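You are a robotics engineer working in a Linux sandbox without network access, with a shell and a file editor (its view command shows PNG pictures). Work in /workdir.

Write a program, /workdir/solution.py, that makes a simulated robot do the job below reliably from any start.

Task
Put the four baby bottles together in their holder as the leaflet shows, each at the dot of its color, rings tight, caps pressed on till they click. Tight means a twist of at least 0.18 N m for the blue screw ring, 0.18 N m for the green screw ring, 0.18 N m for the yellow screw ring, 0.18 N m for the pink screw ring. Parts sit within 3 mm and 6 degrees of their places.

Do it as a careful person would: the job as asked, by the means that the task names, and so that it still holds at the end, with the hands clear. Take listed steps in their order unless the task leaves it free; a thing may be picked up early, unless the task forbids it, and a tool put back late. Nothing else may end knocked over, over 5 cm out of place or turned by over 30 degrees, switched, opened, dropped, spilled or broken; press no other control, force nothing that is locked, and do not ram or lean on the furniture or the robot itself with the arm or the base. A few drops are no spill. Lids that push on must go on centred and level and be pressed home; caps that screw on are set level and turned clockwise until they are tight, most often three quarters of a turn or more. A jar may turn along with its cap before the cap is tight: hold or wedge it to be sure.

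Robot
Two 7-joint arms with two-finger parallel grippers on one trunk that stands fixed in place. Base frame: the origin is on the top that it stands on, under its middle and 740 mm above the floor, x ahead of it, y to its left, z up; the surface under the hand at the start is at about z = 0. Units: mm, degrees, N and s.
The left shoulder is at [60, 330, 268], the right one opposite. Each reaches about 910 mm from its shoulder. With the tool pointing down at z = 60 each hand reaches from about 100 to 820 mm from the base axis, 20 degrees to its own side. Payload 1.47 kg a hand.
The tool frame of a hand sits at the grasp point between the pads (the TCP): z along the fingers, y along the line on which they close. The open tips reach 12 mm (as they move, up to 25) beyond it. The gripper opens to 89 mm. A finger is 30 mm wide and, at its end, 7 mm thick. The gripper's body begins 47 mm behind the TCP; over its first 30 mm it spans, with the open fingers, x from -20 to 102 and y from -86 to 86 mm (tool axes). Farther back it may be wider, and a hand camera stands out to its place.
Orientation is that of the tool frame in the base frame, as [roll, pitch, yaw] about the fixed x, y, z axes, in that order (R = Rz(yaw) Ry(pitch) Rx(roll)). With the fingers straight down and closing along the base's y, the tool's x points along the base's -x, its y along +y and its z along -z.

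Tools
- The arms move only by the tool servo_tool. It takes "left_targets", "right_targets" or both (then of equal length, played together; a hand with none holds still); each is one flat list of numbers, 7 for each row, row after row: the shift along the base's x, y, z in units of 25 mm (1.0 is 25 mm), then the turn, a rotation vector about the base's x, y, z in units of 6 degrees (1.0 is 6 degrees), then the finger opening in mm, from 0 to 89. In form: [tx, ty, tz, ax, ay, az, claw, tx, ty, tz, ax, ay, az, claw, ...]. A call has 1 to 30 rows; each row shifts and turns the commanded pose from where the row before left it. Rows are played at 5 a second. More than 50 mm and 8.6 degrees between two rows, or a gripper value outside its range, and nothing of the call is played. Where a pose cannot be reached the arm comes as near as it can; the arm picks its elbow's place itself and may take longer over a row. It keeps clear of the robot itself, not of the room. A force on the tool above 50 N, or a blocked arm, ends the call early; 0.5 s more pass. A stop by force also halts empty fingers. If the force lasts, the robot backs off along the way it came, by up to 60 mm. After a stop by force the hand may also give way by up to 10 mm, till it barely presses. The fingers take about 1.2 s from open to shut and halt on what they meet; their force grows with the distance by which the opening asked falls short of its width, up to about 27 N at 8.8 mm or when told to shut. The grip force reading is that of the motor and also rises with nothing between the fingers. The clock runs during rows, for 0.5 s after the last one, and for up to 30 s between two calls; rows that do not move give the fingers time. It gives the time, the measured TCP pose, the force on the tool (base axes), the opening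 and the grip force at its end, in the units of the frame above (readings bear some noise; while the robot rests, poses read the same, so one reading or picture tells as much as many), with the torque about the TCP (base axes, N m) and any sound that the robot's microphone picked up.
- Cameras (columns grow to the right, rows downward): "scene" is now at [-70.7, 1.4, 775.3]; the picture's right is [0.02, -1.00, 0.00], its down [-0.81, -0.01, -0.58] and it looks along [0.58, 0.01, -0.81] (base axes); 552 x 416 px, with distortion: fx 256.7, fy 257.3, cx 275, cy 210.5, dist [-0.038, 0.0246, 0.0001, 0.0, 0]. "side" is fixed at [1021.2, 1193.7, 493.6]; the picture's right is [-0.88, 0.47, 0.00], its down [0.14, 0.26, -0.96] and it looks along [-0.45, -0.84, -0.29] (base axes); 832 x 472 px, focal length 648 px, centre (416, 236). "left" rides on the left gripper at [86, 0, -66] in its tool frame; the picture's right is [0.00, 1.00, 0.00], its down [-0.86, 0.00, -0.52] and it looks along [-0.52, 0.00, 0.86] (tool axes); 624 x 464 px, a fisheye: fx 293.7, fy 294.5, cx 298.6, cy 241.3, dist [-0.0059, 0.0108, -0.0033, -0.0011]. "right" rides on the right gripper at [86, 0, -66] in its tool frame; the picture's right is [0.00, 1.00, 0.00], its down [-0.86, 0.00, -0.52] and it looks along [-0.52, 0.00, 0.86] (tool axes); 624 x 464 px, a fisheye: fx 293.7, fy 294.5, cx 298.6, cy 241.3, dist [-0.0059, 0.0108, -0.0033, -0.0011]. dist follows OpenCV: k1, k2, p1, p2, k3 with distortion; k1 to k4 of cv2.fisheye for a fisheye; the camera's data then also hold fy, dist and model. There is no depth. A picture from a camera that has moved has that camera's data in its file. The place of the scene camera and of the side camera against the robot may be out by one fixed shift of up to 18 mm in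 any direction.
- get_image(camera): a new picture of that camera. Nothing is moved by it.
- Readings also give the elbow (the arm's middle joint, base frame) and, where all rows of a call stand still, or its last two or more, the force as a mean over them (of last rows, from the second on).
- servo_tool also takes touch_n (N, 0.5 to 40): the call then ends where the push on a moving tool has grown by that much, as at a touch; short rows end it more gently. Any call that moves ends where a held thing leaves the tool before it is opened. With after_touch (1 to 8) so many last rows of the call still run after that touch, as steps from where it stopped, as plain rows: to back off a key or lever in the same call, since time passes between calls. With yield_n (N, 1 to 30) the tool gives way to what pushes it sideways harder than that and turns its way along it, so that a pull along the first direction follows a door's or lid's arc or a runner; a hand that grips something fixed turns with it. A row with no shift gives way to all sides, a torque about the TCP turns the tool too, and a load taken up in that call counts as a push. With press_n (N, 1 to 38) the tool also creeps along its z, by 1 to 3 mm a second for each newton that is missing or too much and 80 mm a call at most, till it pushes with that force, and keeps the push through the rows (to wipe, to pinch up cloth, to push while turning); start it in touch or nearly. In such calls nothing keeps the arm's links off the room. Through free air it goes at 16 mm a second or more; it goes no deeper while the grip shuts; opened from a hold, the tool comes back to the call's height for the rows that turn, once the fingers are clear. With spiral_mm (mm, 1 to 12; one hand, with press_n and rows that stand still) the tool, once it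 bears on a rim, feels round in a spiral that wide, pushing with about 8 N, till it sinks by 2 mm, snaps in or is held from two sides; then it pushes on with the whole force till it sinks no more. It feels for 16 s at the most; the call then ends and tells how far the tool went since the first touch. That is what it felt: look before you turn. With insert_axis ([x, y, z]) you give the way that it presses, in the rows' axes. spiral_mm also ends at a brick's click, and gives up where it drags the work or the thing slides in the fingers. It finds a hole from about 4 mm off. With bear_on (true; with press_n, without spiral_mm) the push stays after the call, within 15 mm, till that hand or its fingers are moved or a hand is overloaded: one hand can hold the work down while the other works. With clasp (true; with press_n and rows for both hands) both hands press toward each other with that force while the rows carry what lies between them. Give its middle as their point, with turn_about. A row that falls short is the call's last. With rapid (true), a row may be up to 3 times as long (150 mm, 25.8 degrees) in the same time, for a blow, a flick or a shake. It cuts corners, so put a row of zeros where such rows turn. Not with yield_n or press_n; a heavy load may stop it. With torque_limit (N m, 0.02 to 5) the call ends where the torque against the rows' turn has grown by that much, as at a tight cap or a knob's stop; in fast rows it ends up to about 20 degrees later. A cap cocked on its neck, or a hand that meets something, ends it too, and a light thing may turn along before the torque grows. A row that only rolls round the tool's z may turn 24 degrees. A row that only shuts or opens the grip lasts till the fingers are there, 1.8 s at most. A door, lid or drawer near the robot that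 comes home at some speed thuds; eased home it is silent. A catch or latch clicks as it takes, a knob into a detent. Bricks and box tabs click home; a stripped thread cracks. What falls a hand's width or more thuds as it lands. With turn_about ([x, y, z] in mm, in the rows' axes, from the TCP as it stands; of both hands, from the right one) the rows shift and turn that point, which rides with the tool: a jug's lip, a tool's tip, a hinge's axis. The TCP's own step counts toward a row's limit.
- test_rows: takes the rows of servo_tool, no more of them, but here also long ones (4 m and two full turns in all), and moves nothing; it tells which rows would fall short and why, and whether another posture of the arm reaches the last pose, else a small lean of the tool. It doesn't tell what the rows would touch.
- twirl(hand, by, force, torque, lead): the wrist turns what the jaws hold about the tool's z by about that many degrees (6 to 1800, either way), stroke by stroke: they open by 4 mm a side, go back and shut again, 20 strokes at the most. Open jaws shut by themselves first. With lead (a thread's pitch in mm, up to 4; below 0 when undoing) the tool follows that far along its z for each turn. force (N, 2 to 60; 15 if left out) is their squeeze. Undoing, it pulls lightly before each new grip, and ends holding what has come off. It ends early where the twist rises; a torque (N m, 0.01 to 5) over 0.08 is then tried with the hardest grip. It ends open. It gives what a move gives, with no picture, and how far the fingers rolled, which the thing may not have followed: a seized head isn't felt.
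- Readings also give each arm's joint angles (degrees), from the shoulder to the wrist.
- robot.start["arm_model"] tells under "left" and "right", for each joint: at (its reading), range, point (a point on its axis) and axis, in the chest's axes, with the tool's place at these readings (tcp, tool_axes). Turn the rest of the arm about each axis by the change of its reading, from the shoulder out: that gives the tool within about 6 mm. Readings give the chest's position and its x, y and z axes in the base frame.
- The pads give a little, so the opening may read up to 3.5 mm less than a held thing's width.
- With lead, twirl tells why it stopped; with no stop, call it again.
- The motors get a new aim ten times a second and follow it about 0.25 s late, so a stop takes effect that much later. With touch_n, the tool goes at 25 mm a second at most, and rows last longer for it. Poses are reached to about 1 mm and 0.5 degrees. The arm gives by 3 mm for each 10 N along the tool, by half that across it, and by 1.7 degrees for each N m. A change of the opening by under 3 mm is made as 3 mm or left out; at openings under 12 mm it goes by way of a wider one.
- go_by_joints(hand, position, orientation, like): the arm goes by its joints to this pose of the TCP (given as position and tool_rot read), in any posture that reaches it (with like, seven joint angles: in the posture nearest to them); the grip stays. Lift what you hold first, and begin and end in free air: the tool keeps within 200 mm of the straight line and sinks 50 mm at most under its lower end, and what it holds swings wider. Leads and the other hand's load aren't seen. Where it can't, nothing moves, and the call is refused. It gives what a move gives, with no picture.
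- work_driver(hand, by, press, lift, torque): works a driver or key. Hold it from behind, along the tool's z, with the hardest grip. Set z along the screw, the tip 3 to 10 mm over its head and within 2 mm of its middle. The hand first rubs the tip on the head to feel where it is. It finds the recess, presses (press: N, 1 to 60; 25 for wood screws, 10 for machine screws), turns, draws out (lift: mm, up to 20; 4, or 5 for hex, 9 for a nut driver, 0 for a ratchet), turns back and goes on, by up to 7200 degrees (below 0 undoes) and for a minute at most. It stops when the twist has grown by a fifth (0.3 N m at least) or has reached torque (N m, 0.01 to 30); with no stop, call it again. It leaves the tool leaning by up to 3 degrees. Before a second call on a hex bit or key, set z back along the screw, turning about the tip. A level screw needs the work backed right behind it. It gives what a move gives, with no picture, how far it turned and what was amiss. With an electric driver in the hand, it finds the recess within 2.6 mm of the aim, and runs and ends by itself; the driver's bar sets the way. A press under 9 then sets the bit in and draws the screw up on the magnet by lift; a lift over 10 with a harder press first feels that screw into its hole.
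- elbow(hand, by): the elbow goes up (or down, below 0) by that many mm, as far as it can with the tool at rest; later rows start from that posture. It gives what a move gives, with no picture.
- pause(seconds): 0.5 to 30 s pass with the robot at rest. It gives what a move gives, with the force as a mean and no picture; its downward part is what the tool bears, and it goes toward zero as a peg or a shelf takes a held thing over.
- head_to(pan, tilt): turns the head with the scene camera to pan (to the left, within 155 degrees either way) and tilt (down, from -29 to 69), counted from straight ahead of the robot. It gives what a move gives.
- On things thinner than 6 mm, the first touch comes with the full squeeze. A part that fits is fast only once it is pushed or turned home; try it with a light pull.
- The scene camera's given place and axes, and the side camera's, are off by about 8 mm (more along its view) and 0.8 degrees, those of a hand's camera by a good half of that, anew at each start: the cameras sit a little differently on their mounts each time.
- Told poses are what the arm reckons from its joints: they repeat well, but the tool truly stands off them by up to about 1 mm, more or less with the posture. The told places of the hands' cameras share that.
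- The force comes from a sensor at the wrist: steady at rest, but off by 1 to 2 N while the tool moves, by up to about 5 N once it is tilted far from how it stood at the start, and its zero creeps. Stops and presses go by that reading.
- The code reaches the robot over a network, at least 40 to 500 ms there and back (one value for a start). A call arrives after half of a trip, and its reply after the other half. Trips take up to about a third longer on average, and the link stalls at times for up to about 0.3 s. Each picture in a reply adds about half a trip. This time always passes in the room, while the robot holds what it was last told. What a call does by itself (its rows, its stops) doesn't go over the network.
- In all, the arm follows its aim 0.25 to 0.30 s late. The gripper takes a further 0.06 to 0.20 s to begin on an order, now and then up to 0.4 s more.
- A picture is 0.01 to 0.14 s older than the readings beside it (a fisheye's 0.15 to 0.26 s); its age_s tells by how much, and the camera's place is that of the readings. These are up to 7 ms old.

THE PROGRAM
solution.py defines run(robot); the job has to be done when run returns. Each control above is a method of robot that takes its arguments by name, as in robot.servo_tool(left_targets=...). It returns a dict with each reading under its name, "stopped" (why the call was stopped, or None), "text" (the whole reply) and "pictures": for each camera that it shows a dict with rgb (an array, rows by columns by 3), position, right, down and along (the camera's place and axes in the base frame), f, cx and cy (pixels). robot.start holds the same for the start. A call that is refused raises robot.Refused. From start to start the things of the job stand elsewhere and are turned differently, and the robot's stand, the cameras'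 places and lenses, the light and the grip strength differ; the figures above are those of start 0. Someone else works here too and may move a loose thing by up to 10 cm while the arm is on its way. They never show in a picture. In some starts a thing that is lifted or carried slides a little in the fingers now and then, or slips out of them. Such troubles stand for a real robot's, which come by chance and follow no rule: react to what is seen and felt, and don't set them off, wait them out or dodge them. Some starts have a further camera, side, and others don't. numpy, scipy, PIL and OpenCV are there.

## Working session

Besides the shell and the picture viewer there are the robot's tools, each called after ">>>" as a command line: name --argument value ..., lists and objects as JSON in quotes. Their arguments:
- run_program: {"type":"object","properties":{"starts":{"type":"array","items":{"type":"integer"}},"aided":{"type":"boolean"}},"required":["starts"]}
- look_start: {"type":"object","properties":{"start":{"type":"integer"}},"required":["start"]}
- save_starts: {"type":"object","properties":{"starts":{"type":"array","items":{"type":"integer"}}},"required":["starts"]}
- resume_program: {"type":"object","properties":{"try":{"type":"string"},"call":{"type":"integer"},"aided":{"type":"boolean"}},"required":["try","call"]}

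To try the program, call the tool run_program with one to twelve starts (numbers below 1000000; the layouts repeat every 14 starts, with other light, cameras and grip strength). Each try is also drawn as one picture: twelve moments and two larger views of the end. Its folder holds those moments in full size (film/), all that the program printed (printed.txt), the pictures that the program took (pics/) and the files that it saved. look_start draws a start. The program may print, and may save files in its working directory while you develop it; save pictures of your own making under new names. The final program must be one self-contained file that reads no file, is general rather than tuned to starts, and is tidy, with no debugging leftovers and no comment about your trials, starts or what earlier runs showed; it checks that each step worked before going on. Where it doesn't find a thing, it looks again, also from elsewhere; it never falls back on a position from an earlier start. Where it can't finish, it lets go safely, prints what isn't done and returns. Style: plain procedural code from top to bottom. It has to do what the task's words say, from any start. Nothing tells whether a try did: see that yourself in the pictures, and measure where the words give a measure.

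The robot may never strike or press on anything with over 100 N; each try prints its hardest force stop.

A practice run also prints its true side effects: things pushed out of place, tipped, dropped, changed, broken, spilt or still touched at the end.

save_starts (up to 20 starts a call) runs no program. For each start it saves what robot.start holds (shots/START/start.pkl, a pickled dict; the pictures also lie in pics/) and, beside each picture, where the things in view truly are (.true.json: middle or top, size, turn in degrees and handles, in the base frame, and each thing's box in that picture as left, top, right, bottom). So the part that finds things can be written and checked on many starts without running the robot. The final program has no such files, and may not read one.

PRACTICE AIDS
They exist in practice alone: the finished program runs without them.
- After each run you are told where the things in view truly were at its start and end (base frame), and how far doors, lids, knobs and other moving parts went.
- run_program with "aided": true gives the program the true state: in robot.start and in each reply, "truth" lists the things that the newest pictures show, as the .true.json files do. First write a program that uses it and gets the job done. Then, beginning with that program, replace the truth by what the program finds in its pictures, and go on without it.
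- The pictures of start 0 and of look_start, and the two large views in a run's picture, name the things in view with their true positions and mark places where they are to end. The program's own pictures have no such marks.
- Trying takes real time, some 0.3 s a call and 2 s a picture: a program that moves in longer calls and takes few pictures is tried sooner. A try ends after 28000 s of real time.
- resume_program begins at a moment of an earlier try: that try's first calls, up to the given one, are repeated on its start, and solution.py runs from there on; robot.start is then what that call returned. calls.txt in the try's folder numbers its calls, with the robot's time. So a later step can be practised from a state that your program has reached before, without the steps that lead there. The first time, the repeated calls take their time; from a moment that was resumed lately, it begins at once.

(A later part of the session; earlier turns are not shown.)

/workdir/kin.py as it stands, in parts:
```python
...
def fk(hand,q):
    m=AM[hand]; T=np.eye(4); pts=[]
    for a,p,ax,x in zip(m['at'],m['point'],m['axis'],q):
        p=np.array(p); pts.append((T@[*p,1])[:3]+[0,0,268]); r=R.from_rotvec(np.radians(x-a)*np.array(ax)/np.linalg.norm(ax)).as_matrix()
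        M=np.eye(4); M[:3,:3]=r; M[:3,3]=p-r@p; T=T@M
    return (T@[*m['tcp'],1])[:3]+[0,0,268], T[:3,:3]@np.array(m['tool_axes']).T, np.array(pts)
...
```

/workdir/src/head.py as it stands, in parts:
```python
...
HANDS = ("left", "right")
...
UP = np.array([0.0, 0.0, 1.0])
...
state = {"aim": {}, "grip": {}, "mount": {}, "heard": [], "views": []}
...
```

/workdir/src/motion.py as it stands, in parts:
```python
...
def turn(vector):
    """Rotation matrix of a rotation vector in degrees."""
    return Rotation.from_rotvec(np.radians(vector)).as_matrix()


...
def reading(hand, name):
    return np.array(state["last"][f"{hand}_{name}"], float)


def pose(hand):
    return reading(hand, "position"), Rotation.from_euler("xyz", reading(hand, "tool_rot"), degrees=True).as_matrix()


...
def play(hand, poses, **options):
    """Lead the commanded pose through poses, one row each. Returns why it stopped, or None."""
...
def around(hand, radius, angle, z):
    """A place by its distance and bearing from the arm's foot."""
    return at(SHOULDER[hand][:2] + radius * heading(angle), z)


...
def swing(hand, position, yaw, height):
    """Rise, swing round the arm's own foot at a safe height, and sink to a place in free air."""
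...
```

```bash
cd /workdir && grep -n "flip" runs/027_start145/log.txt | head -30; grep -n "go_by" runs/027_start145/calls.txt | head; sed -n 1,60p runs/027_start145/log.txt | cut -c1-200
```

```text
24:79     >flip (right -14.08 200)
25:82      !flip the right wrist did not flip
26:82    !set_on the right wrist did not flip
27:82   !trouble the right wrist did not flip
29:84     >flip (right -14.08 200)
30:85      !flip the right wrist did not flip
31:85    !set_on the right wrist did not flip
32:85   !trouble the right wrist did not flip
34:86     >flip (right -14.08 200)
35:88      !flip the right wrist did not flip
36:88    !set_on the right wrist did not flip
37:88   !trouble the right wrist did not flip
53:118     >flip (right -14.08 200)
54:122      !flip the right wrist did not flip
55:122    !set_on the right wrist did not flip
56:122   !trouble the right wrist did not flip
58:124     >flip (right -14.08 200)
59:125      !flip the right wrist did not flip
60:125    !set_on the right wrist did not flip
61:125   !trouble the right wrist did not flip
63:126     >flip (right -14.08 200)
64:128      !flip the right wrist did not flip
65:128    !set_on the right wrist did not flip
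66:128   !trouble the right wrist did not flip
82:159     >flip (right -14.08 200)
83:164      !flip the right wrist did not flip
84:164    !set_on the right wrist did not flip
85:164   !trouble the right wrist did not flip
87:166     >flip (right -14.08 200)
88:167      !flip the right wrist did not flip
225:225 503.8 s go_by_joints
246:246 554.3 s go_by_joints
12  look 0 left [455.4,274.5,320.9]
17  look 1 right [434.3,-395.7,320.1]
17  >calibrate (right)
21   look 2 right [313.5,-272.5,240.7]
26   look 3 right [313.5,-272.8,239.9]
29   look 4 right [313.6,-271.6,280.2]
32   look 5 right [313.0,-272.7,150.0]
32  >calibrate (left)
44   look 6 left [234.8,-211.6,241.5]
48   look 7 left [234.8,-211.8,239.9]
52   look 8 left [233.3,-211.2,279.9]
54   look 9 left [234.7,-212.0,150.6]
54  >mount (bottle blue)
65   >hover (right bottle blue [220.8,-545.4,10.0] 0.00)
68    look 10 right [200.9,-545.2,174.9]
68    <fit_height ({..} bottle [222.6,-547.7,10.0] (0.00 10.00)) ([222.6,-547.7,10.0] 1.58)
71    look 11 right [222.7,-547.7,140.2]
71    <fit ({..} bottle [222.6,-547.7,10.0] 3.00) ([222.4,-547.7,10.0] 1.56)
71   <hover [222.4,-547.7,10.0]
71   >pick (right bottle [222.4,-547.7,10.0])
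75     .sink [222.2,-547.9,80.0] [179.8,0.2,0.3] F [-0.1,0.8,0.5] Mz 0.00 g 72.00 0.00  
77     .fingers [222.1,-547.9,80.1] [179.8,0.2,0.3] F [0.2,0.8,0.6] Mz 0.00 g 53.60 24.60  
79   >set_on (blue)
79     >flip (right -14.08 200)
82      !flip the right wrist did not flip
82    !set_on the right wrist did not flip
82   !trouble the right wrist did not flip
84   >set_on (blue)
84     >flip (right -14.08 200)
85      !flip the right wrist did not flip
85    !set_on the right wrist did not flip
85   !trouble the right wrist did not flip
86   >set_on (blue)
86     >flip (right -14.08 200)
88      !flip the right wrist did not flip
88    !set_on the right wrist did not flip
88   !trouble the right wrist did not flip
89   >put_back ()
98     .sink [222.1,-547.9,87.6] [179.6,0.2,0.1] F [0.0,0.1,-0.5] Mz 0.01 g 53.60 24.80  
100     .sink [222.0,-547.9,80.5] [-180.0,-0.1,0.6] F [0.4,0.5,0.4] Mz 0.00 g 53.60 24.70 stopped in row 8 (right hand): the force on the tool changed by as much as was asked 
101     .fingers [222.0,-547.9,80.4] [-180.0,-0.1,0.6] F [0.4,0.6,0.0] Mz 0.00 g 66.40 0.00  
103    look 12 right [222.0,-547.4,199.8]
103   >hover (right bottle blue [222.3,-546.2,10.0] 40.00)
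107    look 13 right [207.4,-559.3,175.0]
107    <fit_height ({..} bottle [222.1,-547.4,10.0] (0.00 10.00)) ([222.1,-547.4,10.0] 1.71)
110    look 14 right [221.9,-548.2,139.8]
110    <fit ({..} bottle [222.1,-547.4,10.0] 3.00) ([221.9,-547.2,10.0] 1.70)
110   <hover [221.9,-547.2,10.0]
110   >pick (right bottle [221.9,-547.2,10.0])
114     .sink [222.2,-546.7,79.5] [-180.0,0.0,40.8] F [0.3,0.6,0.1] Mz 0.01 g 71.60 0.10  
116     .fingers [222.4,-546.8,79.7] [179.9,0.1,40.8] F [0.5,0.8,0.0] Mz 0.01 g 53.20 24.00  
118   >set_on (blue)
118     >flip (right -14.08 200)
122      !flip the right wrist did not flip
122    !set_on the right wrist did not flip
122   !trouble the right wrist did not flip
124   >set_on (blue)
124     >flip (right -14.08 200)
125      !flip the right wrist did not flip
125    !set_on the right wrist did not flip
```

```bash
cd /workdir && cat kin.py; grep -l "flip" runs/*/log.txt; ls runs
```

```text
import pickle,numpy as np
from scipy.spatial.transform import Rotation as R
from scipy.optimize import least_squares
np.set_printoptions(precision=0,suppress=True,linewidth=200)
S=pickle.load(open('shots/5/start.pkl','rb')); AM=S['arm_model']
def fk(hand,q):
    m=AM[hand]; T=np.eye(4); pts=[]
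    for a,p,ax,x in zip(m['at'],m['point'],m['axis'],q):
        p=np.array(p); pts.append((T@[*p,1])[:3]+[0,0,268]); r=R.from_rotvec(np.radians(x-a)*np.array(ax)/np.linalg.norm(ax)).as_matrix()
        M=np.eye(4); M[:3,:3]=r; M[:3,3]=p-r@p; T=T@M
    return (T@[*m['tcp'],1])[:3]+[0,0,268], T[:3,:3]@np.array(m['tool_axes']).T, np.array(pts)
def up(y): return R.from_euler('z',y,degrees=True).as_matrix()@np.diag([1.,-1,-1])
def ik(hand,p,yaw,q0,fix):
    def res(q):
        a,b,_=fk(hand,q); return np.r_[a-p,200*R.from_matrix(b@up(yaw).T).as_rotvec(),q[fix[0]]-fix[1]]
    r=least_squares(res,q0); return r.x,np.abs(r.fun).max()
if __name__=='__main__':
  for r,z in ((145,80),(145,135),(145,200),(121,42),(190,80),(250,135),(350,200),(350,300),(500,34),(500,200)):
    p=np.array([60+r,-330,z])
    q,e=ik('right',p,0,np.array([0,-30,0,30,0,60,0.]),(4,0)); print(r,z,'normal ',q,round(e,1),'elbow',fk('right',q)[2][3]-[60,-330,0])
    for j5 in (160,130):
        q,e=ik('right',p,60,np.array([10,-10,-10,50,j5,-60,90.]),(4,j5)); print('      flipped',q,round(e,1),'elbow',fk('right',q)[2][3]-[60,-330,0])
runs/026_start5/log.txt
runs/027_start145/log.txt
002_start5
004_start0
005_start3
006_start3
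007_start3
008_start3
009_start3
010_start3
011_start3
012_start3
013_start3
014_start3
015_start3
016_start3
017_start4
017_start5
018_start3
019_start3
020_start3
021_start3
022_start3
023_start3
024_start102
024_start104
024_start99
025_start5
026_start5
027_start102
027_start140
027_start142
027_start145
027_start147
027_start149
028_start145
```

```bash
cd /workdir && grep -n -A3 "flip" runs/027_start145/log.txt | sed -n '/^8[0-9][0-9]\|^[1-9][0-9][0-9]/p' | cut -c1-200 | tail -70; cat runs/026_start5/printed.txt | head -40; cat runs/025_start5/printed.txt | head -60
```

```text
250:435   !trouble the right wrist did not flip
251-436   >put_back ()
252-445     .sink [135.1,-588.8,86.8] [179.8,0.2,40.2] F [0.0,1.0,-0.4] Mz 0.00 g 53.20 24.40  
253-448     .sink [135.0,-589.2,80.6] [179.9,0.0,40.7] F [0.0,1.3,-0.1] Mz 0.00 g 53.20 24.80 stopped in row 7 (right hand): the force on the tool changed by as much as was asked 
266:467     >flip (right 22.80 200)
267:471      !flip the right wrist did not flip
268:471    !set_on the right wrist did not flip
269:471   !trouble the right wrist did not flip
270-472   >set_on (green)
271:472     >flip (right 22.80 200)
272:474      !flip the right wrist did not flip
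273:474    !set_on the right wrist did not flip
274:474   !trouble the right wrist did not flip
275-475   >put_back ()
276-484     .sink [134.5,-588.8,86.8] [179.9,0.1,44.1] F [-0.3,0.6,-0.4] Mz 0.00 g 53.20 24.20  
277-486     .sink [134.7,-589.6,80.6] [179.9,0.1,44.1] F [-0.5,0.6,-0.1] Mz -0.01 g 53.20 24.70 stopped in row 7 (right hand): the force on the tool changed by as much as was asked 
280:490  <mount the right wrist did not flip
281-490  >mount (bottle yellow)
282-490   >hover (right bottle yellow [142.4,-498.8,10.0] 0.00)
283:490    >flip (right -61.51 200.00)
284-506    look 45 right [140.6,-478.7,174.7]
285-506    <fit_height ({..} bottle [142.6,-498.8,10.0] (0.00 10.00)) ([142.6,-498.8,10.0] 1.35)
286-509    look 46 right [142.8,-498.8,139.7]
310:537    >flip (right 50.20 200.00)
311-556    look 49 right [221.0,-63.6,164.9]
312-556   >hover (right tube yellow [318.4,-495.1,13.0] 0.00)
313-562    look 50 right [298.2,-494.6,165.1]
323:573     >flip (right 49.54 238)
324:577      !flip the right wrist did not flip
325:577    !set_on the right wrist did not flip
326:577   !trouble the right wrist did not flip
327-578   >set_on (yellow)
328:578     >flip (right 49.54 238)
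329:580      !flip the right wrist did not flip
330:580    !set_on the right wrist did not flip
331:580   !trouble the right wrist did not flip
332-581   >set_on (yellow)
333:581     >flip (right 49.54 238)
334:582      !flip the right wrist did not flip
335:582    !set_on the right wrist did not flip
336:582   !trouble the right wrist did not flip
337-584   >put_back ()
338-593     .sink [320.4,-493.3,119.7] [179.7,0.0,0.0] F [-0.4,1.1,0.0] Mz 0.00 g 20.00 25.00  
339-595     .sink [320.1,-494.1,112.1] [179.9,-0.2,0.0] F [0.0,0.8,0.7] Mz -0.01 g 20.00 24.90 stopped in row 8 (right hand): the force on the tool changed by as much as was asked 
353:624     >flip (right 49.59 238)
354:628      !flip the right wrist did not flip
355:628    !set_on the right wrist did not flip
356:628   !trouble the right wrist did not flip
357-629   >set_on (yellow)
358:629     >flip (right 49.59 238)
359:631      !flip the right wrist did not flip
360:631    !set_on the right wrist did not flip
361:631   !trouble the right wrist did not flip
362-632   >set_on (yellow)
363:632     >flip (right 49.59 238)
364:634      !flip the right wrist did not flip
365:634    !set_on the right wrist did not flip
366:634   !trouble the right wrist did not flip
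367-635   >put_back ()
368-644     .sink [319.8,-492.9,120.0] [179.9,0.0,39.9] F [-1.0,1.7,0.3] Mz 0.00 g 19.60 25.30  
369-646     .sink [319.8,-492.7,111.8] [179.9,0.0,39.9] F [-0.7,1.5,1.0] Mz 0.00 g 19.60 25.10 stopped in row 8 (right hand): the force on the tool changed by as much as was asked 
386:715     >flip (right 49.69 238)
387:719      !flip the right wrist did not flip
388:719    !set_on the right wrist did not flip
389:719   !trouble the right wrist did not flip
390-720   >put_back ()
391-730     .sink [314.8,-548.7,117.6] [179.9,0.2,77.1] F [-0.5,1.4,-0.5] Mz -0.01 g 20.00 25.10  
392-732     .sink [314.8,-549.1,111.6] [179.9,0.3,77.0] F [-0.5,1.6,0.7] Mz -0.01 g 20.00 24.80 stopped in row 7 (right hand): the force on the tool changed by as much as was asked 
395:736  <mount the right wrist did not flip
396-740  mounts [-2.8,1.8,2.7,0.0,0.4,0.1] [-3.8,-0.0,-0.9,0.2,0.1,0.0]
pre [ 417. -460.  260.] [-180.    0.  -20.] q [-35. -19.  13. 130.   4.  68.  -4.] el [  28. -294.  562.] F [-0. -0.  0.] None t13
flip [ 417. -460.  260.] [-180.    0.   30.] q [-42.  12.  26.  98. 175. -71. 135.] el [ 155. -384.  545.] F [ 0. -0.  0.] None t18
r300 [ 342. -433.  240.] [180.  -0.  30.] q [-123.   12.  112.  120.  167.  -66.  145.] el [  77. -393.  558.] F [ 0. -0.  0.] None t20
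r220 [ 266. -405.  221.] [180.  -0.  30.] q [-137.   31.  136.  138.  157.  -66.  163.] el [   0. -436.  540.] F [ 0. -0.  0.] None t22
r180 [ 230. -391.  200.] [180.   0.  30.] q [-142.   36.  144.  148.  157.  -65.  167.] el [ -30. -440.  530.] F [0. 0. 0.] None t23
r145 [ 196. -380.  200.] [180.   0.  30.] q [-162.   38.  158.  153.  165.  -64.  157.] el [ -69. -393.  529.] F [ 0. -0.  0.] None t25
TEST yaw+ right hand would fall short: row 4, 5, 6, 7, 8, 9, 10, 11, 12, 13 (row 4: the arm would meet the robot's body; short by 0.0 mm and 5.0 degrees; no clear posture reaches the last pose from here; it does with the tool turned by [5.0, 14.0, 0.0] degrees about the base axes)
TEST yaw- right hand would fall short: row 4, 5, 6, 7, 8, 9, 10, 11, 12, 13 (row 4: joint 1, 7 at its end (1 is at the shoulder); short by 2.0 mm and 11.0 degrees; another posture of the arm reaches the last pose)
TEST down every row is in reach
TEST in right hand would fall short: row 1, 2, 3, 4, 5, 6 (row 1: the arm would meet the robot's body; short by 8.0 mm and 0.0 degrees; no clear posture reaches the last pose from here)
z135 [ 196. -380.  136.] [-180.   -0.   30.] q [-162.   32.  154.  160.  164.  -51.  156.] el [ -41. -386.  542.] F [ 0. -0.  1.] None t28
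TEST yaw+ right hand would fall short: row 11, 12, 13 (row 11: the arm would meet the robot's body; short by 0.0 mm and 12.0 degrees; no clear posture reaches the last pose from here; it does with the tool turned by [-13.0, 27.0, 0.0] degrees about the base axes)
TEST yaw- right hand would fall short: row 4, 5, 6, 7, 8, 9, 10, 11, 12, 13 (row 4: joint 1, 7 at its end (1 is at the shoulder); short by 1.0 mm and 10.0 degrees; another posture of the arm reaches the last pose)
yaw10 [ 197. -380.  135.] [-180.    0.   10.] q [-164.   30.  156.  159.  164.  -50.  175.] el [ -38. -380.  545.] F [-0. -0.  0.] None t31
yaw-10 [ 197. -380.  135.] [-179.    0.    1.] q [-173.   28.  161.  159.  169.  -49.  176.] el [ -32. -358.  550.] F [ 0. -0.  0.] None t32
yaw-30 [ 197. -381.  134.] [-179.    0.   -0.] q [-174.   28.  161.  158.  169.  -49.  176.] el [ -31. -356.  550.] F [ 0. -0.  1.] None t33
yaw-50 [ 198. -383.  134.] [-179.    0.   -2.] q [-174.   28.  160.  158.  170.  -49.  176.] el [ -30. -357.  550.] F [ 0. -0.  0.] None t34
yaw0 [ 197. -380.  135.] [-179.    0.    0.] q [-174.   28.  161.  159.  169.  -49.  176.] el [ -32. -357.  550.] F [ 0. -0.  0.] None t36
yaw30 [ 196. -379.  135.] [179.  -0.  30.] q [-163.   32.  156.  160.  163.  -50.  158.] el [ -44. -384.  542.] F [ 0. -0.  0.] None t38
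yaw60 [ 196. -380.  135.] [-180.   -0.   60.] q [-152.   35.  149.  160.  158.  -52.  135.] el [ -42. -415.  534.] F [ 0. -0.  0.] None t40
yaw80 [ 196. -379.  135.] [-180.   -0.   80.] q [-156.   33.  151.  160.  160.  -52.  112.] el [ -41. -404.  538.] F [ 0. -0.  0.] None t42
yaw30 [ 196. -379.  134.] [-180.    0.   30.] q [-162.   31.  155.  160.  163.  -50.  158.] el [ -38. -386.  543.] F [ 0. -0.  0.] None t44
z80 [ 196. -380.   81.] [-180.   -0.   30.] q [-152.   24.  145.  164.  158.  -38.  163.] el [   2. -394.  553.] F [ 0. -0.  0.] None t48
z200 [ 196. -380.  200.] [-180.   -0.   30.] q [-161.   38.  158.  153.  165.  -64.  158.] el [ -69. -396.  528.] F [ 0. -1.  0.] None t50
r142 b15 [ 198. -293.  200.] [-180.    0.   65.] q [-134.   37.  162.  153.  168.  -63.  152.] el [ -22. -438.  533.] F [ 0. -0.  0.] None t52
r183 b41 [ 199. -209.  200.] [180.  -0.  91.] q [-103.   28.  155.  146.  167.  -61.  151.] el [  60. -430.  548.] F [ 0. -0.  0.] None t54
r247 b56 [ 198. -126.  200.] [180.  -0. 106.] q [-80.  16. 143. 135. 169. -58. 144.] el [  98. -363.  561.] F [ 0. -0.  0.] None t56
r400 b70 [198.  46. 200.] [180.   0. 120.] q [ 23.  29.  65. 102. 151. -68. 157.] el [ 190. -223.  513.] F [ 0. -0.  0.] None t58
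r500 b72 [215. 145. 201.] [-180.    0.  122.] q [ 45.  49.  56.  69. 141. -82. 155.] el [ 199. -130.  439.] F [ 0. -0.  0.] None t60
high [ 417. -460.  320.] [180.   0.  30.] q [-54.  13.  42.  89. 171. -81. 139.] el [ 150. -394.  544.] F [-0. -0.  0.] None t68
pre [416. 200. 259.] [-180.   -0.  -20.] q [ 19. -19.   1. 131.   0.  68.  -0.] el [ 17. 343. 562.] F [0. 0. 0.] None t72
flip [416. 200. 260.] [180.   0.  30.] q [-47. -36.  54. 129.  30.  76.  24.] el [ -9. 193. 523.] F [-0.  0.  0.] None t74
r250 [252. 170. 220.] [-180.   -0.    0.] q [-14. -63.  40. 153.  35.  84.   4.] el [-168.  240.  436.] F [-0.  0.  0.] None t82
r180 [176. 192. 200.] [-180.    0.  -10.] q [  2. -81.  34. 164.  33.  94.   0.] el [-223.  309.  359.] F [0. 0. 0.] None t86
r140 [136. 212. 160.] [-180.   -0.  -17.] q [ 24. -90.  28. 176.  28.  94.  10.] el [-217.  429.  314.] F [-0.  0.  0.] None t90
r121 [127. 227. 119.] [180.   0. -17.] q [ 103. -116.  -47.  181.  -46.  115.   87.] el [159. 594. 173.] F [-0.  0. -0.] None t93
r121 [127. 227. 118.] [180.   0. -17.] q [ 102. -116.  -47.  181.  -46.  115.   86.] el [157. 594. 172.] F [ 0.  0. -0.] None t94
TEST down left hand would fall short: row 1, 2, 3, 4, 5 (row 1: joint 2, 4 at its end (1 is at the shoulder); short by 8.0 mm and 0.0 degrees; another posture of the arm reaches the last pose)
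TEST yaw+ left hand would fall short: row 1, 2, 3, 4, 5, 6, 7, 8, 9, 10 (row 1: joint 2, 4 at its end (1 is at the shoulder); short by 52.0 mm and 0.0 degrees; another posture of the arm reaches the last pose)
TEST yaw- left hand would fall short: row 1, 2, 3, 4, 5, 6, 7, 8, 9, 10 (row 1: joint 2, 4 at its end (1 is at the shoulder); short by 52.0 mm and 0.0 degrees; another posture of the arm reaches the last pose)
```

```bash
cd /workdir && cat > /tmp/k2.py <<'E'
import sys; sys.path.insert(0,'/workdir')
from kin import *
print(AM['right']); print(AM['left'])
a=np.array([0.0, -40, 0, 143, 0, 77, 50]); b=np.array([-60.0, -15, 49, 118, -168, -72, -146])
for t in np.linspace(0,1,11):
    p,r,pts=fk('right',a+(b-a)*t); print(round(t,1),p,r[:,2]*100,r[:,0]*100, pts[3])
E
python3 /tmp/k2.py
```

```text
{'at': [-79.79, -15.29, -7.99, 121.82, -2.22, 73.31, 93.11], 'range': [[-175.0, 175.0], [-116.0, 118.0], [-175.0, 175.0], [-3.0, 181.0], [-175.0, 175.0], [-95.0, 178.0], [-175.0, 175.0]], 'point': [[60.0, -330.0, 0.0], [60.0, -330.0, 0.0], [46.3, -254.0, 282.7], [48.0, -304.6, 296.4], [64.2, -654.6, 272.4], [64.2, -654.6, 272.4], [68.3, -730.5, 175.4]], 'axis': [[0.0, 0.0, 1.0], [0.9842, 0.1773, 0.0], [-0.0468, 0.2595, 0.9646], [0.9984, 0.0436, 0.0367], [0.0523, -0.9566, -0.2867], [0.9985, 0.0547, -0.0004], [-0.0004, -0.0005, -1.0]], 'slides': [False, False, False, False, False, False, False], 'tcp': [68.2, -730.6, 25.6], 'tool_axes': [[-1.0, -0.0004, 0.0004], [-0.0004, 1.0, -0.0005], [-0.0004, -0.0005, -1.0]]}
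{'at': [42.49, 18.37, 4.17, 83.54, -1.34, 78.18, -133.25], 'range': [[-175.0, 175.0], [-116.0, 118.0], [-175.0, 175.0], [-3.0, 181.0], [-175.0, 175.0], [-95.0, 178.0], [-175.0, 175.0]], 'point': [[60.0, 330.0, 0.0], [60.0, 330.0, 0.0], [128.1, 267.6, 278.1], [162.1, 231.2, 261.6], [404.1, -23.2, 267.1], [404.1, -23.2, 267.1], [456.2, -78.5, 170.0]], 'axis': [[0.0, 0.0, -1.0], [0.6755, 0.7374, 0.0], [-0.2324, 0.2129, -0.949], [0.7246, 0.6888, -0.0229], [-0.6708, 0.7126, 0.2055], [0.7281, 0.6855, -0.0001], [0.0005, -0.0003, 1.0]], 'slides': [False, False, False, False, False, False, False], 'tcp': [456.1, -78.4, 20.2], 'tool_axes': [[-1.0, -0.0003, 0.0005], [-0.0003, 1.0, 0.0003], [-0.0005, 0.0003, -1.0]]}
0.0 [ 339. -330.  278.] [  -0.    0. -100.] [ 64. -77.  -0.] [ -88. -330.  526.]
0.1 [ 411. -393.  322.] [ 25. -31. -92.] [ 85. -38.  36.] [ -76. -311.  532.]
0.2 [ 475. -419.  385.] [ 49. -51. -71.] [87. 20. 45.] [ -61. -295.  538.]
0.3 [ 529. -404.  442.] [ 69. -55. -47.] [68. 71. 17.] [ -45. -282.  542.]
0.4 [ 567. -357.  472.] [ 85. -44. -30.] [ 33.  88. -33.] [ -28. -272.  547.]
0.5 [ 585. -298.  465.] [ 94. -23. -25.] [ -6.  62. -78.] [ -10. -265.  550.]
0.6 [ 578. -248.  426.] [ 94.  -0. -34.] [-34.   5. -94.] [   8. -261.  553.]
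0.7 [ 543. -224.  368.] [ 83.  16. -53.] [-38. -54. -75.] [  26. -260.  555.]
0.8 [ 486. -234.  313.] [ 62.  21. -76.] [-14. -92. -38.] [  43. -262.  557.]
0.9 [ 415. -273.  280.] [ 33.  15. -93.] [ 26. -96.  -7.] [  59. -266.  559.]
1.0 [ 342. -331.  281.] [   1.    0. -100.] [ 65. -76.   0.] [  73. -273.  560.]
```

```bash
cd /workdir && cat > /tmp/x4.py <<'E'

np.set_printoptions(precision=0, suppress=True, linewidth=250)
def fk(hand, q):
    m = state['robot'].start['arm_model'][hand] if 'arm_model' in state['robot'].start else AM[hand]
    p, r = np.array(m['tcp']), np.array(m['tool_axes']).T
    for a, pt, ax, x in reversed(list(zip(m['at'], m['point'], m['axis'], q))):
        t = turn((x - a) * np.array(ax)); p, r = pt + t @ (p - pt), t @ r
    return p + 268 * UP, r
AM={'right':{'at': [-79.79, -15.29, -7.99, 121.82, -2.22, 73.31, 93.11], 'point': [[60.0, -330.0, 0.0], [60.0, -330.0, 0.0], [46.3, -254.0, 282.7], [48.0, -304.6, 296.4], [64.2, -654.6, 272.4], [64.2, -654.6, 272.4], [68.3, -730.5, 175.4]], 'axis': [[0.0, 0.0, 1.0], [0.9842, 0.1773, 0.0], [-0.0468, 0.2595, 0.9646], [0.9984, 0.0436, 0.0367], [0.0523, -0.9566, -0.2867], [0.9985, 0.0547, -0.0004], [-0.0004, -0.0005, -1.0]], 'tcp': [68.2, -730.6, 25.6], 'tool_axes': [[-1.0, -0.0004, 0.0004], [-0.0004, 1.0, -0.0005], [-0.0004, -0.0005, -1.0]]}}
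def run(robot):
    state.update(robot=robot, last=robot.start, held=None)
    for hand in HANDS: state["grip"][hand], state["aim"][hand] = 0., pose(hand)
    h='right'
    def show(t): print(t,reading(h,'position'),reading(h,'tool_rot'),reading(h,'joint angles'),reading(h,'finger_gap'),state['last']['stopped'],round(state['last']['time_s']))
    def go(q,t):
        p,r=fk(h,q)
        try:
            state['last']=robot.go_by_joints(hand=h,position=p.tolist(),orientation=Rotation.from_matrix(r).as_euler('xyz',degrees=True).tolist(),like=[float(x) for x in q]); show(t)
        except robot.Refused as e: print(t,'refused',str(e)[:100])
    swing(h,around(h,280,0,280),-50,200.); show('pre')
    a=reading(h,'joint angles'); b=np.array([-60.0, -15, 49, 118, -168, -72, -146])
    go(a+[10,0,0,0,0,0,0],'small')
    for t in (0.1,0.2,0.3,0.5): go(a+(b-a)*t,f'part{t}')
    go(a,'back')
    swing(h,around(h,280,0,280),-50,200.); show('pre')
    for lo in np.arange(0,1,.25):
        play(h,[fk(h,a+(b-a)*t) for t in np.linspace(lo,lo+.25,11)[1:]]); show('servo'); print(a+(b-a)*(lo+.25), [x for x in state['last']['text'].split('\n') if 'short' in x])
E
cat src/head.py src/motion.py src/vision.py /tmp/x4.py > solution.py
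```

```text
(no output)
```

>>> resume_program --try "runs/027_start145" --call 33

```text
start 145: the program crashed; ended at 95 s after 9 calls; force stops 0; side effects: baby bottle blue is still touched; picture: runs/029_start145/film.png
truly, at the start (base frame, mm): bottle holder middle [198.0, -252.0, 16.0], turned 90.0 degrees; blue baby bottle middle [223.0, -549.0, 60.0], turned 86.0 degrees; vent tube middle [307.0, -663.0, 52.0], turned 86.0 degrees; rubber nipple middle [296.0, -24.0, 28.0], turned 90.0 degrees; green baby bottle middle [136.0, -591.0, 60.0], turned 86.0 degrees; vent tube middle [311.0, -607.0, 52.0], turned 86.0 degrees; rubber nipple middle [296.0, 60.0, 28.0], turned 90.0 degrees; yellow baby bottle middle [142.0, -499.0, 60.0], turned 86.0 degrees; vent tube middle [315.0, -551.0, 52.0], turned 86.0 degrees; rubber nipple middle [296.0, 144.0, 28.0], turned 90.0 degrees; pink baby bottle middle [217.0, -640.0, 60.0], turned 86.0 degrees; vent tube middle [319.0, -495.0, 52.0], turned 86.0 degrees; rubber nipple middle [296.0, 228.0, 28.0], turned 90.0 degrees; blue screw ring middle [212.0, 144.0, 19.0], turned 90.0 degrees; blue bottle cap middle [126.0, 60.0, 33.0], turned 90.0 degrees; green screw ring middle [212.0, -24.0, 19.0], turned 90.0 degrees
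truly, at the end (base frame, mm): bottle holder middle [198.0, -252.0, 16.0], turned 90.0 degrees; blue baby bottle middle [341.0, -331.0, 259.0], turned 36.0 degrees; vent tube middle [307.0, -663.0, 52.0], turned 86.0 degrees; rubber nipple middle [296.0, -24.0, 28.0], turned 90.0 degrees; green baby bottle middle [136.0, -591.0, 60.0], turned 86.0 degrees; vent tube middle [311.0, -607.0, 52.0], turned 86.0 degrees; rubber nipple middle [296.0, 60.0, 28.0], turned 90.0 degrees; yellow baby bottle middle [142.0, -499.0, 60.0], turned 86.0 degrees; vent tube middle [315.0, -551.0, 52.0], turned 86.0 degrees; rubber nipple middle [296.0, 144.0, 28.0], turned 90.0 degrees; pink baby bottle middle [217.0, -640.0, 60.0], turned 86.0 degrees; vent tube middle [319.0, -495.0, 52.0], turned 86.0 degrees; rubber nipple middle [296.0, 228.0, 28.0], turned 90.0 degrees; blue screw ring middle [212.0, 144.0, 19.0], turned 90.0 degrees; blue bottle cap middle [126.0, 60.0, 33.0], turned 90.0 degrees; green screw ring middle [212.0, -24.0, 19.0], turned 90.0 degrees
pre [ 340. -330.  280.] [-180.    0.  -50.] [-41. -47.  29. 141.  21.  82.  27.] 53.6 None 82
small [ 336. -282.  280.] [-180.    0.  -40.] [-31. -47.  30. 141.  22.  82.  27.] 53.6 None 83
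part0.1 [ 387. -414.  318.] [163. -16. -25.] [-41. -43.  30. 139.   1.  67.  11.] 53.6 None 84
part0.2 [ 444. -460.  377.] [138. -15.   8.] [-42. -40.  32. 136. -19.  52.  -6.] 53.6 None 86
part0.3 [ 506. -459.  435.] [119.   3.  36.] [-46. -38.  35. 134. -36.  36. -25.] 53.6 None 87
part0.5 [ 596. -352.  466.] [119.  61.  90.] [-48. -30.  38. 130. -74.   7. -60.] 53.6 None 89
back [ 340. -330.  280.] [180.  -0. -50.] [-39. -47.  28. 142.  20.  82.  28.] 53.6 None 94
pre [ 340. -330.  280.] [-180.    0.  -50.] [-39. -47.  28. 142.  20.  82.  28.] 53.6 None 95
Traceback (most recent call last):
  File "solution.py", line 493, in run
    play(h,[fk(h,a+(b-a)*t) for t in np.linspace(lo,lo+.25,11)[1:]]); show('servo'); print(a+(b-a)*(lo+.25), [x for x in state['last']['text'].split('\n') if 'short' in x])
    ~~~~^^^^^^^^^^^^^^^^^^^^^^^^^^^^^^^^^^^^^^^^^^^^^^^^^^^^^^^^^^^^
  File "solution.py", line 123, in play
    state["last"] = state["robot"].servo_tool(**{f"{hand}_targets": targets}, **options)
                    ~~~~~~~~~~~~~~~~~~~~~~~~~^^^^^^^^^^^^^^^^^^^^^^^^^^^^^^^^^^^^^^^^^^^
Refused: row 6 steps farther than a row can; nothing moved
```

```bash
cd /workdir && cat > /tmp/k2.py <<'E'
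import sys; sys.path.insert(0,'/workdir')
from kin import *
for q in ([-30,-28,24,130,-84,2,-48],[-20,-35,20,140,-84,0,-48],[-20,-35,20,145,-90,0,-50]):
  for h in ('right','left'):
    p,r,pts=fk(h,np.array(q,float)); print(h,p,R.from_matrix(r).as_euler('xyz',degrees=True), r[:,2]*100,pts[3])
E
python3 /tmp/k2.py
```

```text
right [ 584. -299.  476.] [112.  52.  95.] [ 95. -22. -24.] [ -12. -264.  549.]
left [584. 299. 476.] [-112.   52.  -95.] [ 95.  22. -24.] [-12. 264. 549.]
right [ 538. -247.  436.] [116.  51. 104.] [ 95. -11. -28.] [ -54. -269.  536.]
left [538. 247. 436.] [-116.   51. -104.] [ 95.  11. -28.] [-54. 269. 536.]
right [ 524. -258.  379.] [130.  56. 117.] [ 92. -13. -36.] [ -54. -269.  536.]
left [524. 258. 379.] [-130.   56. -117.] [ 92.  13. -36.] [-54. 269. 536.]
```

```bash
cd /workdir && nproc && cat dev.py ed.py sm.sh && grep -h " held " runs/027*/log.txt | cut -c1-170 | head -70
```

```text
2
from data import *
for f in ('head','motion','vision','job'): exec(open(f'src/{f}.py').read())
np.set_printoptions(precision=2,suppress=True,linewidth=200)
def rec(path):
    T,r=pickle.load(open(path,'rb')); return things(T),r
def calib(pics,verbose=True):
    vs=[develop(p,np.zeros(6)) for p in pics]; ob=[dots(v) for v in vs]
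    P=np.array([np.median([d[1] for o in ob for d in o[c]],0) for c in COLOURS])
    obs=[(v,i,d[0]) for v,o in zip(vs,ob) for i,c in enumerate(COLOURS) for d in o[c] if np.linalg.norm(d[1]-P[i])<15]
    def row(p): return at(p[6:8],DOT_Z)+np.outer(DOT_PITCH*np.array([1.5,.5,-.5,-1.5]),at(heading(p[8]),0))
    def res(p): return np.r_[np.concatenate([project(mounted(v,p[:6]),row(p)[i])-px for v,i,px in obs]),p[:6]*0.15/np.array([4,4,4,.5,.5,.5])]
    r=least_squares(res,np.r_[np.zeros(6),P.mean(0)[:2],bearing(P[0]-P[3])])
    if verbose: print('cal',r.x,len(obs),'rms',r.fun[:-6].std().round(2))
    return r.x[:6],r.x[6:]
def overlay(v,kind,p,lean=np.eye(3),size=360,draw=True):
    pts,_=outlines(v,kind,p[None],lean,48); px=project(v,pts[0]); c=(px.max(0)+px.min(0))/2; s=size/(np.ptp(px,axis=0).max()*1.25)
    M=np.array([[s,0,size/2-s*c[0]],[0,s,size/2-s*c[1]]]); im=cv2.warpAffine(v['told']['rgb'],M,(size,size),flags=cv2.INTER_CUBIC)
    im=np.clip(im*(235./max(60,np.percentile(im,99))),0,255).astype(np.uint8)[...,::-1].copy()
    if draw:
        for q in px: cv2.circle(im,tuple(np.round((M@[*q,1])*8).astype(int).tolist()),8,(0,0,255),-1,cv2.LINE_AA,3)
    return im
def montage(ims,cols,out='a'):
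    while len(ims)%cols: ims.append(np.zeros_like(ims[0]))
    cv2.imwrite(f'v/{out}.png',np.vstack([np.hstack(ims[i:i+cols]) for i in range(0,len(ims),cols)]))
def run_rec(r): return pickle.load(open(f'runs/{r}/rec.pkl','rb'))
def view_of(x): return develop(x[3],np.zeros(6) if x[5] is None else x[5])
def fit3(v,kind,p):
    p=fit_height(v,kind,p,p[2]+np.arange(-8,9,2.))[0]
    r=minimize(lambda q:-match(v,kind,q[None])[0],p,method='Nelder-Mead',options={'initial_simplex':p+np.vstack([np.zeros(3),np.eye(3)*.7]),'xatol':.02,'fatol':1e-4})
    return r.x,-r.fun
SKIN['well']=(30,22)
def sub(f,*pairs):
    s=open(f).read()
    for a,b in pairs:
        assert s.count(a)==1,(f,a,s.count(a))
        s=s.replace(a,b)
    open(f,'w').write(s)
#!/bin/bash
# summary of runs: sm.sh PREFIX
for r in runs/$1*; do echo "== $r $(tail -1 $r/log.txt | cut -d' ' -f1)s $(cat $r/printed.txt | tr '\n' ';' | cut -c1-300)"
awk '/>mount/{j=$3" "$4} /!trouble|Trace|Error|SLID|thud|crack|>hand_over|>put_back|blocked|left the tool/{print $1,j,substr($0,index($0,$2))}' $r/log.txt | sed 's/\[-\?1[78][0-9.]*,[-0-9.]*,/[/; s/stopped in row [0-9]* ([a-z]* hand): //' | cut -c1-${2:-150} | head -${3:-14}; done
71    held bottle [0.8,0.0,70.0] ([1.2,-0.2,70.0] 0.05 1.25 1.15) 
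100    held bottle [0.2,0.0,70.4] ([-0.5,-0.4,70.7] -0.03 1.15 1.09) 
130    held bottle [-0.9,0.0,70.4] ([-1.3,-0.2,70.4] -0.20 1.10 1.02) 
158    held bottle [-0.2,-0.0,70.4] ([-0.1,0.2,70.4] -0.10 1.24 1.15) 
189    held tube [0.1,-0.0,98.2] ([-3.8,-0.1,99.5] -2.09 0.79 0.73) 
234    held tube [-0.3,0.0,98.7] ([0.6,-0.0,98.1] 0.25 0.66 0.66) 
281    held tube [-0.5,-0.0,98.7] ([-5.9,-0.2,100.7] -3.42 0.71 0.65) 
328    held tube [0.0,0.0,98.9] ([-3.8,-0.6,102.9] 0.21 0.81 0.65) 
379    held nipple [0.5,0.0,28.3] ([-6.0,-0.0,31.8] -3.59 0.52 0.37) 
409    held nipple [-0.3,-0.0,28.8] ([2.7,1.1,35.1] 16.03 0.57 0.24) SLID
435    held nipple [-0.3,0.0,29.2] ([-2.0,1.4,32.3] 0.59 0.56 0.47) 
462    held nipple [-0.2,-0.0,29.1] ([-8.4,0.2,34.3] -0.50 0.43 0.59) 
491    held ring [0.5,-0.0,24.8] ([-0.9,0.8,25.4] -1.15 1.18 1.08) 
616    held ring [-0.3,-0.0,24.1] ([-1.1,0.9,24.8] -1.31 1.27 1.18) 
728    held ring [-0.2,-0.0,24.4] ([-1.0,1.1,25.2] -1.03 1.22 1.14) 
840    held ring [0.7,0.0,24.2] ([0.8,1.1,25.4] -0.81 1.20 1.14) 
963    held cap [-0.2,0.0,33.1] ([1.2,1.0,30.5] -3.73 1.29 1.16) 
1020    held cap [0.4,-0.0,32.1] ([2.2,0.8,30.6] -0.21 1.16 1.10) 
1064    held cap [0.2,0.0,32.7] ([2.1,0.8,31.5] -0.77 1.24 1.10) 
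1108    held cap [0.9,-0.0,33.3] ([2.6,0.5,32.3] 0.06 1.14 1.08) 
85    held bottle [-0.6,-0.0,71.1] ([15.4,0.6,62.5] 19.28 1.92 1.28) SLID
94    held bottle [-0.6,-0.0,71.1] ([12.0,0.1,63.5] 19.19 1.88 0.85) SLID
104    held bottle [-0.6,-0.0,71.1] ([18.2,-0.5,61.5] 19.25 1.89 0.79) SLID
142    held bottle [-0.2,-0.0,69.9] ([20.1,-0.2,60.8] 19.26 1.77 1.22) SLID
151    held bottle [-0.2,-0.0,69.9] ([14.8,0.1,62.6] 19.18 1.77 1.05) SLID
161    held bottle [-0.2,-0.0,69.9] ([15.0,0.0,62.6] 19.23 1.67 0.89) SLID
201      .swing [431.1,-133.9,199.7] [179.9,0.0,5.7] F [0.1,0.0,0.4] Mz -0.02 g 24.00 0.90 stopped in row 13 (right hand): the held thing left the tool heard: thud
201    !set_on the right hand did not get to [ 431. -135.  200.]: stopped in row 13 (right hand): the held thing left the tool; the commanded pose is now the measured one
201   !trouble the right hand did not get to [ 431. -135.  200.]: stopped in row 13 (right hand): the held thing left the tool; the commanded pose is now the measured one
224    held bottle [0.5,0.0,69.8] ([8.0,-1.6,61.8] 17.60 1.66 1.04) SLID
233    held bottle [0.5,0.0,69.8] ([5.2,0.8,62.6] 17.57 1.59 0.56) SLID
243    held bottle [0.5,0.0,69.8] ([9.0,-0.0,61.2] 17.52 1.56 0.51) SLID
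286    held bottle [-0.3,-0.0,69.5] ([6.4,-1.4,62.1] 17.63 1.65 1.00) SLID
296    held bottle [-0.3,-0.0,69.5] ([5.7,-1.5,62.1] 17.56 1.69 0.73) SLID
305    held bottle [-0.3,-0.0,69.5] ([-5.0,-0.1,69.7] -4.00 1.06 0.66) SLID
340    held bottle [0.0,-0.0,69.9] ([-0.5,-0.2,70.3] 0.31 1.24 1.20) 
376    held bottle [-0.1,0.0,70.3] ([-0.5,0.2,70.9] 0.15 1.20 1.16) 
386    held bottle [-0.1,0.0,70.3] ([-0.6,-0.4,71.0] 0.13 1.20 1.18) 
425    held tube [-0.4,0.0,98.6] ([-3.8,-0.6,102.2] 0.32 0.83 0.79) 
482    held tube [0.5,-0.0,98.7] ([-27.6,-0.0,99.5] -19.26 0.75 0.68) 
536    held tube [0.7,-0.0,98.6] ([-2.1,-0.1,102.8] 1.22 0.82 0.65) 
590    held nipple [-0.2,0.0,29.3] ([-1.5,-0.8,32.8] 4.26 0.70 0.63) 
633     .fingers [543.5,311.3,39.2] [-179.8,-0.1,-0.4] F [0.4,0.2,-0.1] Mz -0.01 g 19.60 2.80 stopped in row 1 (left hand): the held thing left the tool 
635    .pick [543.1,311.0,120.4] [-179.7,-0.2,-0.4] F [-0.1,-0.1,-0.4] Mz 0.00 g 18.40 0.10 stopped in row 5 (left hand): the held thing left the tool 
656    held nipple [-0.1,0.0,28.8] ([-7.5,-0.6,32.9] -4.43 0.48 0.65) 
688    held nipple [-0.5,0.0,29.5] ([-2.0,-1.0,32.6] 9.21 0.70 0.66) 
718    held ring [-0.7,-0.0,24.7] ([-0.4,-0.9,25.4] -0.64 1.57 1.45) 
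842    held ring [-0.2,-0.0,24.8] ([-1.1,-0.9,25.8] -0.97 1.54 1.42) 
964    held ring [-0.3,-0.0,24.0] ([-0.8,-0.8,24.7] -0.79 1.61 1.47) 
1083    held cap [-0.3,0.0,32.2] ([1.8,0.0,32.4] 4.21 1.07 1.22) 
1132    held cap [-0.7,0.0,32.2] ([-0.9,-0.7,32.9] -3.59 1.12 1.06) 
1180    held cap [0.4,-0.0,33.2] ([-1.0,-0.9,34.3] -3.77 1.29 1.17) 
77    held bottle [-0.2,0.0,70.1] ([0.1,-0.2,70.2] 0.24 1.12 1.06) 
109    held bottle [-0.1,0.0,69.8] ([-0.2,-0.7,70.1] 0.05 1.03 0.93) 
142    held bottle [-0.0,0.0,70.0] ([-0.1,-0.3,70.0] 0.24 1.01 0.94) 
172    held bottle [0.4,-0.0,70.9] ([0.2,-0.3,70.8] 0.03 1.08 1.05) 
182    held bottle [0.4,-0.0,70.9] ([0.2,-0.4,70.8] -0.06 1.07 1.03) 
214    held tube [0.1,0.0,98.7] ([-0.2,-0.6,101.3] 2.55 0.98 0.84) 
264    held tube [0.3,-0.0,98.5] ([-0.9,-0.2,101.4] 0.99 0.85 0.72) 
314    held tube [0.1,-0.0,98.4] ([0.2,-0.6,100.4] 2.52 0.91 0.78) 
364    held tube [0.9,-0.0,98.8] ([1.9,-0.4,100.7] 2.68 0.87 0.73) 
417    held nipple [-1.1,-0.0,29.6] ([4.3,-0.0,32.3] 24.15 0.37 0.60) 
462    held nipple [-0.2,0.0,29.7] ([0.5,-1.4,26.3] -8.77 0.48 0.46) 
492    held nipple [-0.1,-0.0,29.3] ([11.6,1.9,21.4] 26.15 0.52 0.59) 
519    .pick [543.3,478.0,84.4] [179.8,0.2,-0.9] F [-0.4,-0.3,-0.3] Mz 0.02 g 17.60 0.20 stopped in row 3 (left hand): the held thing left the tool 
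538    held nipple [0.5,0.0,28.8] ([1.3,-1.7,26.0] -8.30 0.58 0.59) 
568    held ring [0.4,-0.0,24.3] ([-0.7,-1.6,25.9] -1.01 1.42 1.13) SLID
687    held ring [-0.1,-0.0,24.3] ([-4.6,-0.6,28.3] -7.23 0.92 1.25) 
802    held ring [-0.4,-0.0,24.7] ([-6.1,-0.6,29.8] -9.43 0.93 1.10) 
920    held ring [-0.1,-0.0,24.3] ([-1.0,-1.8,25.9] -1.07 1.39 1.07) SLID
```

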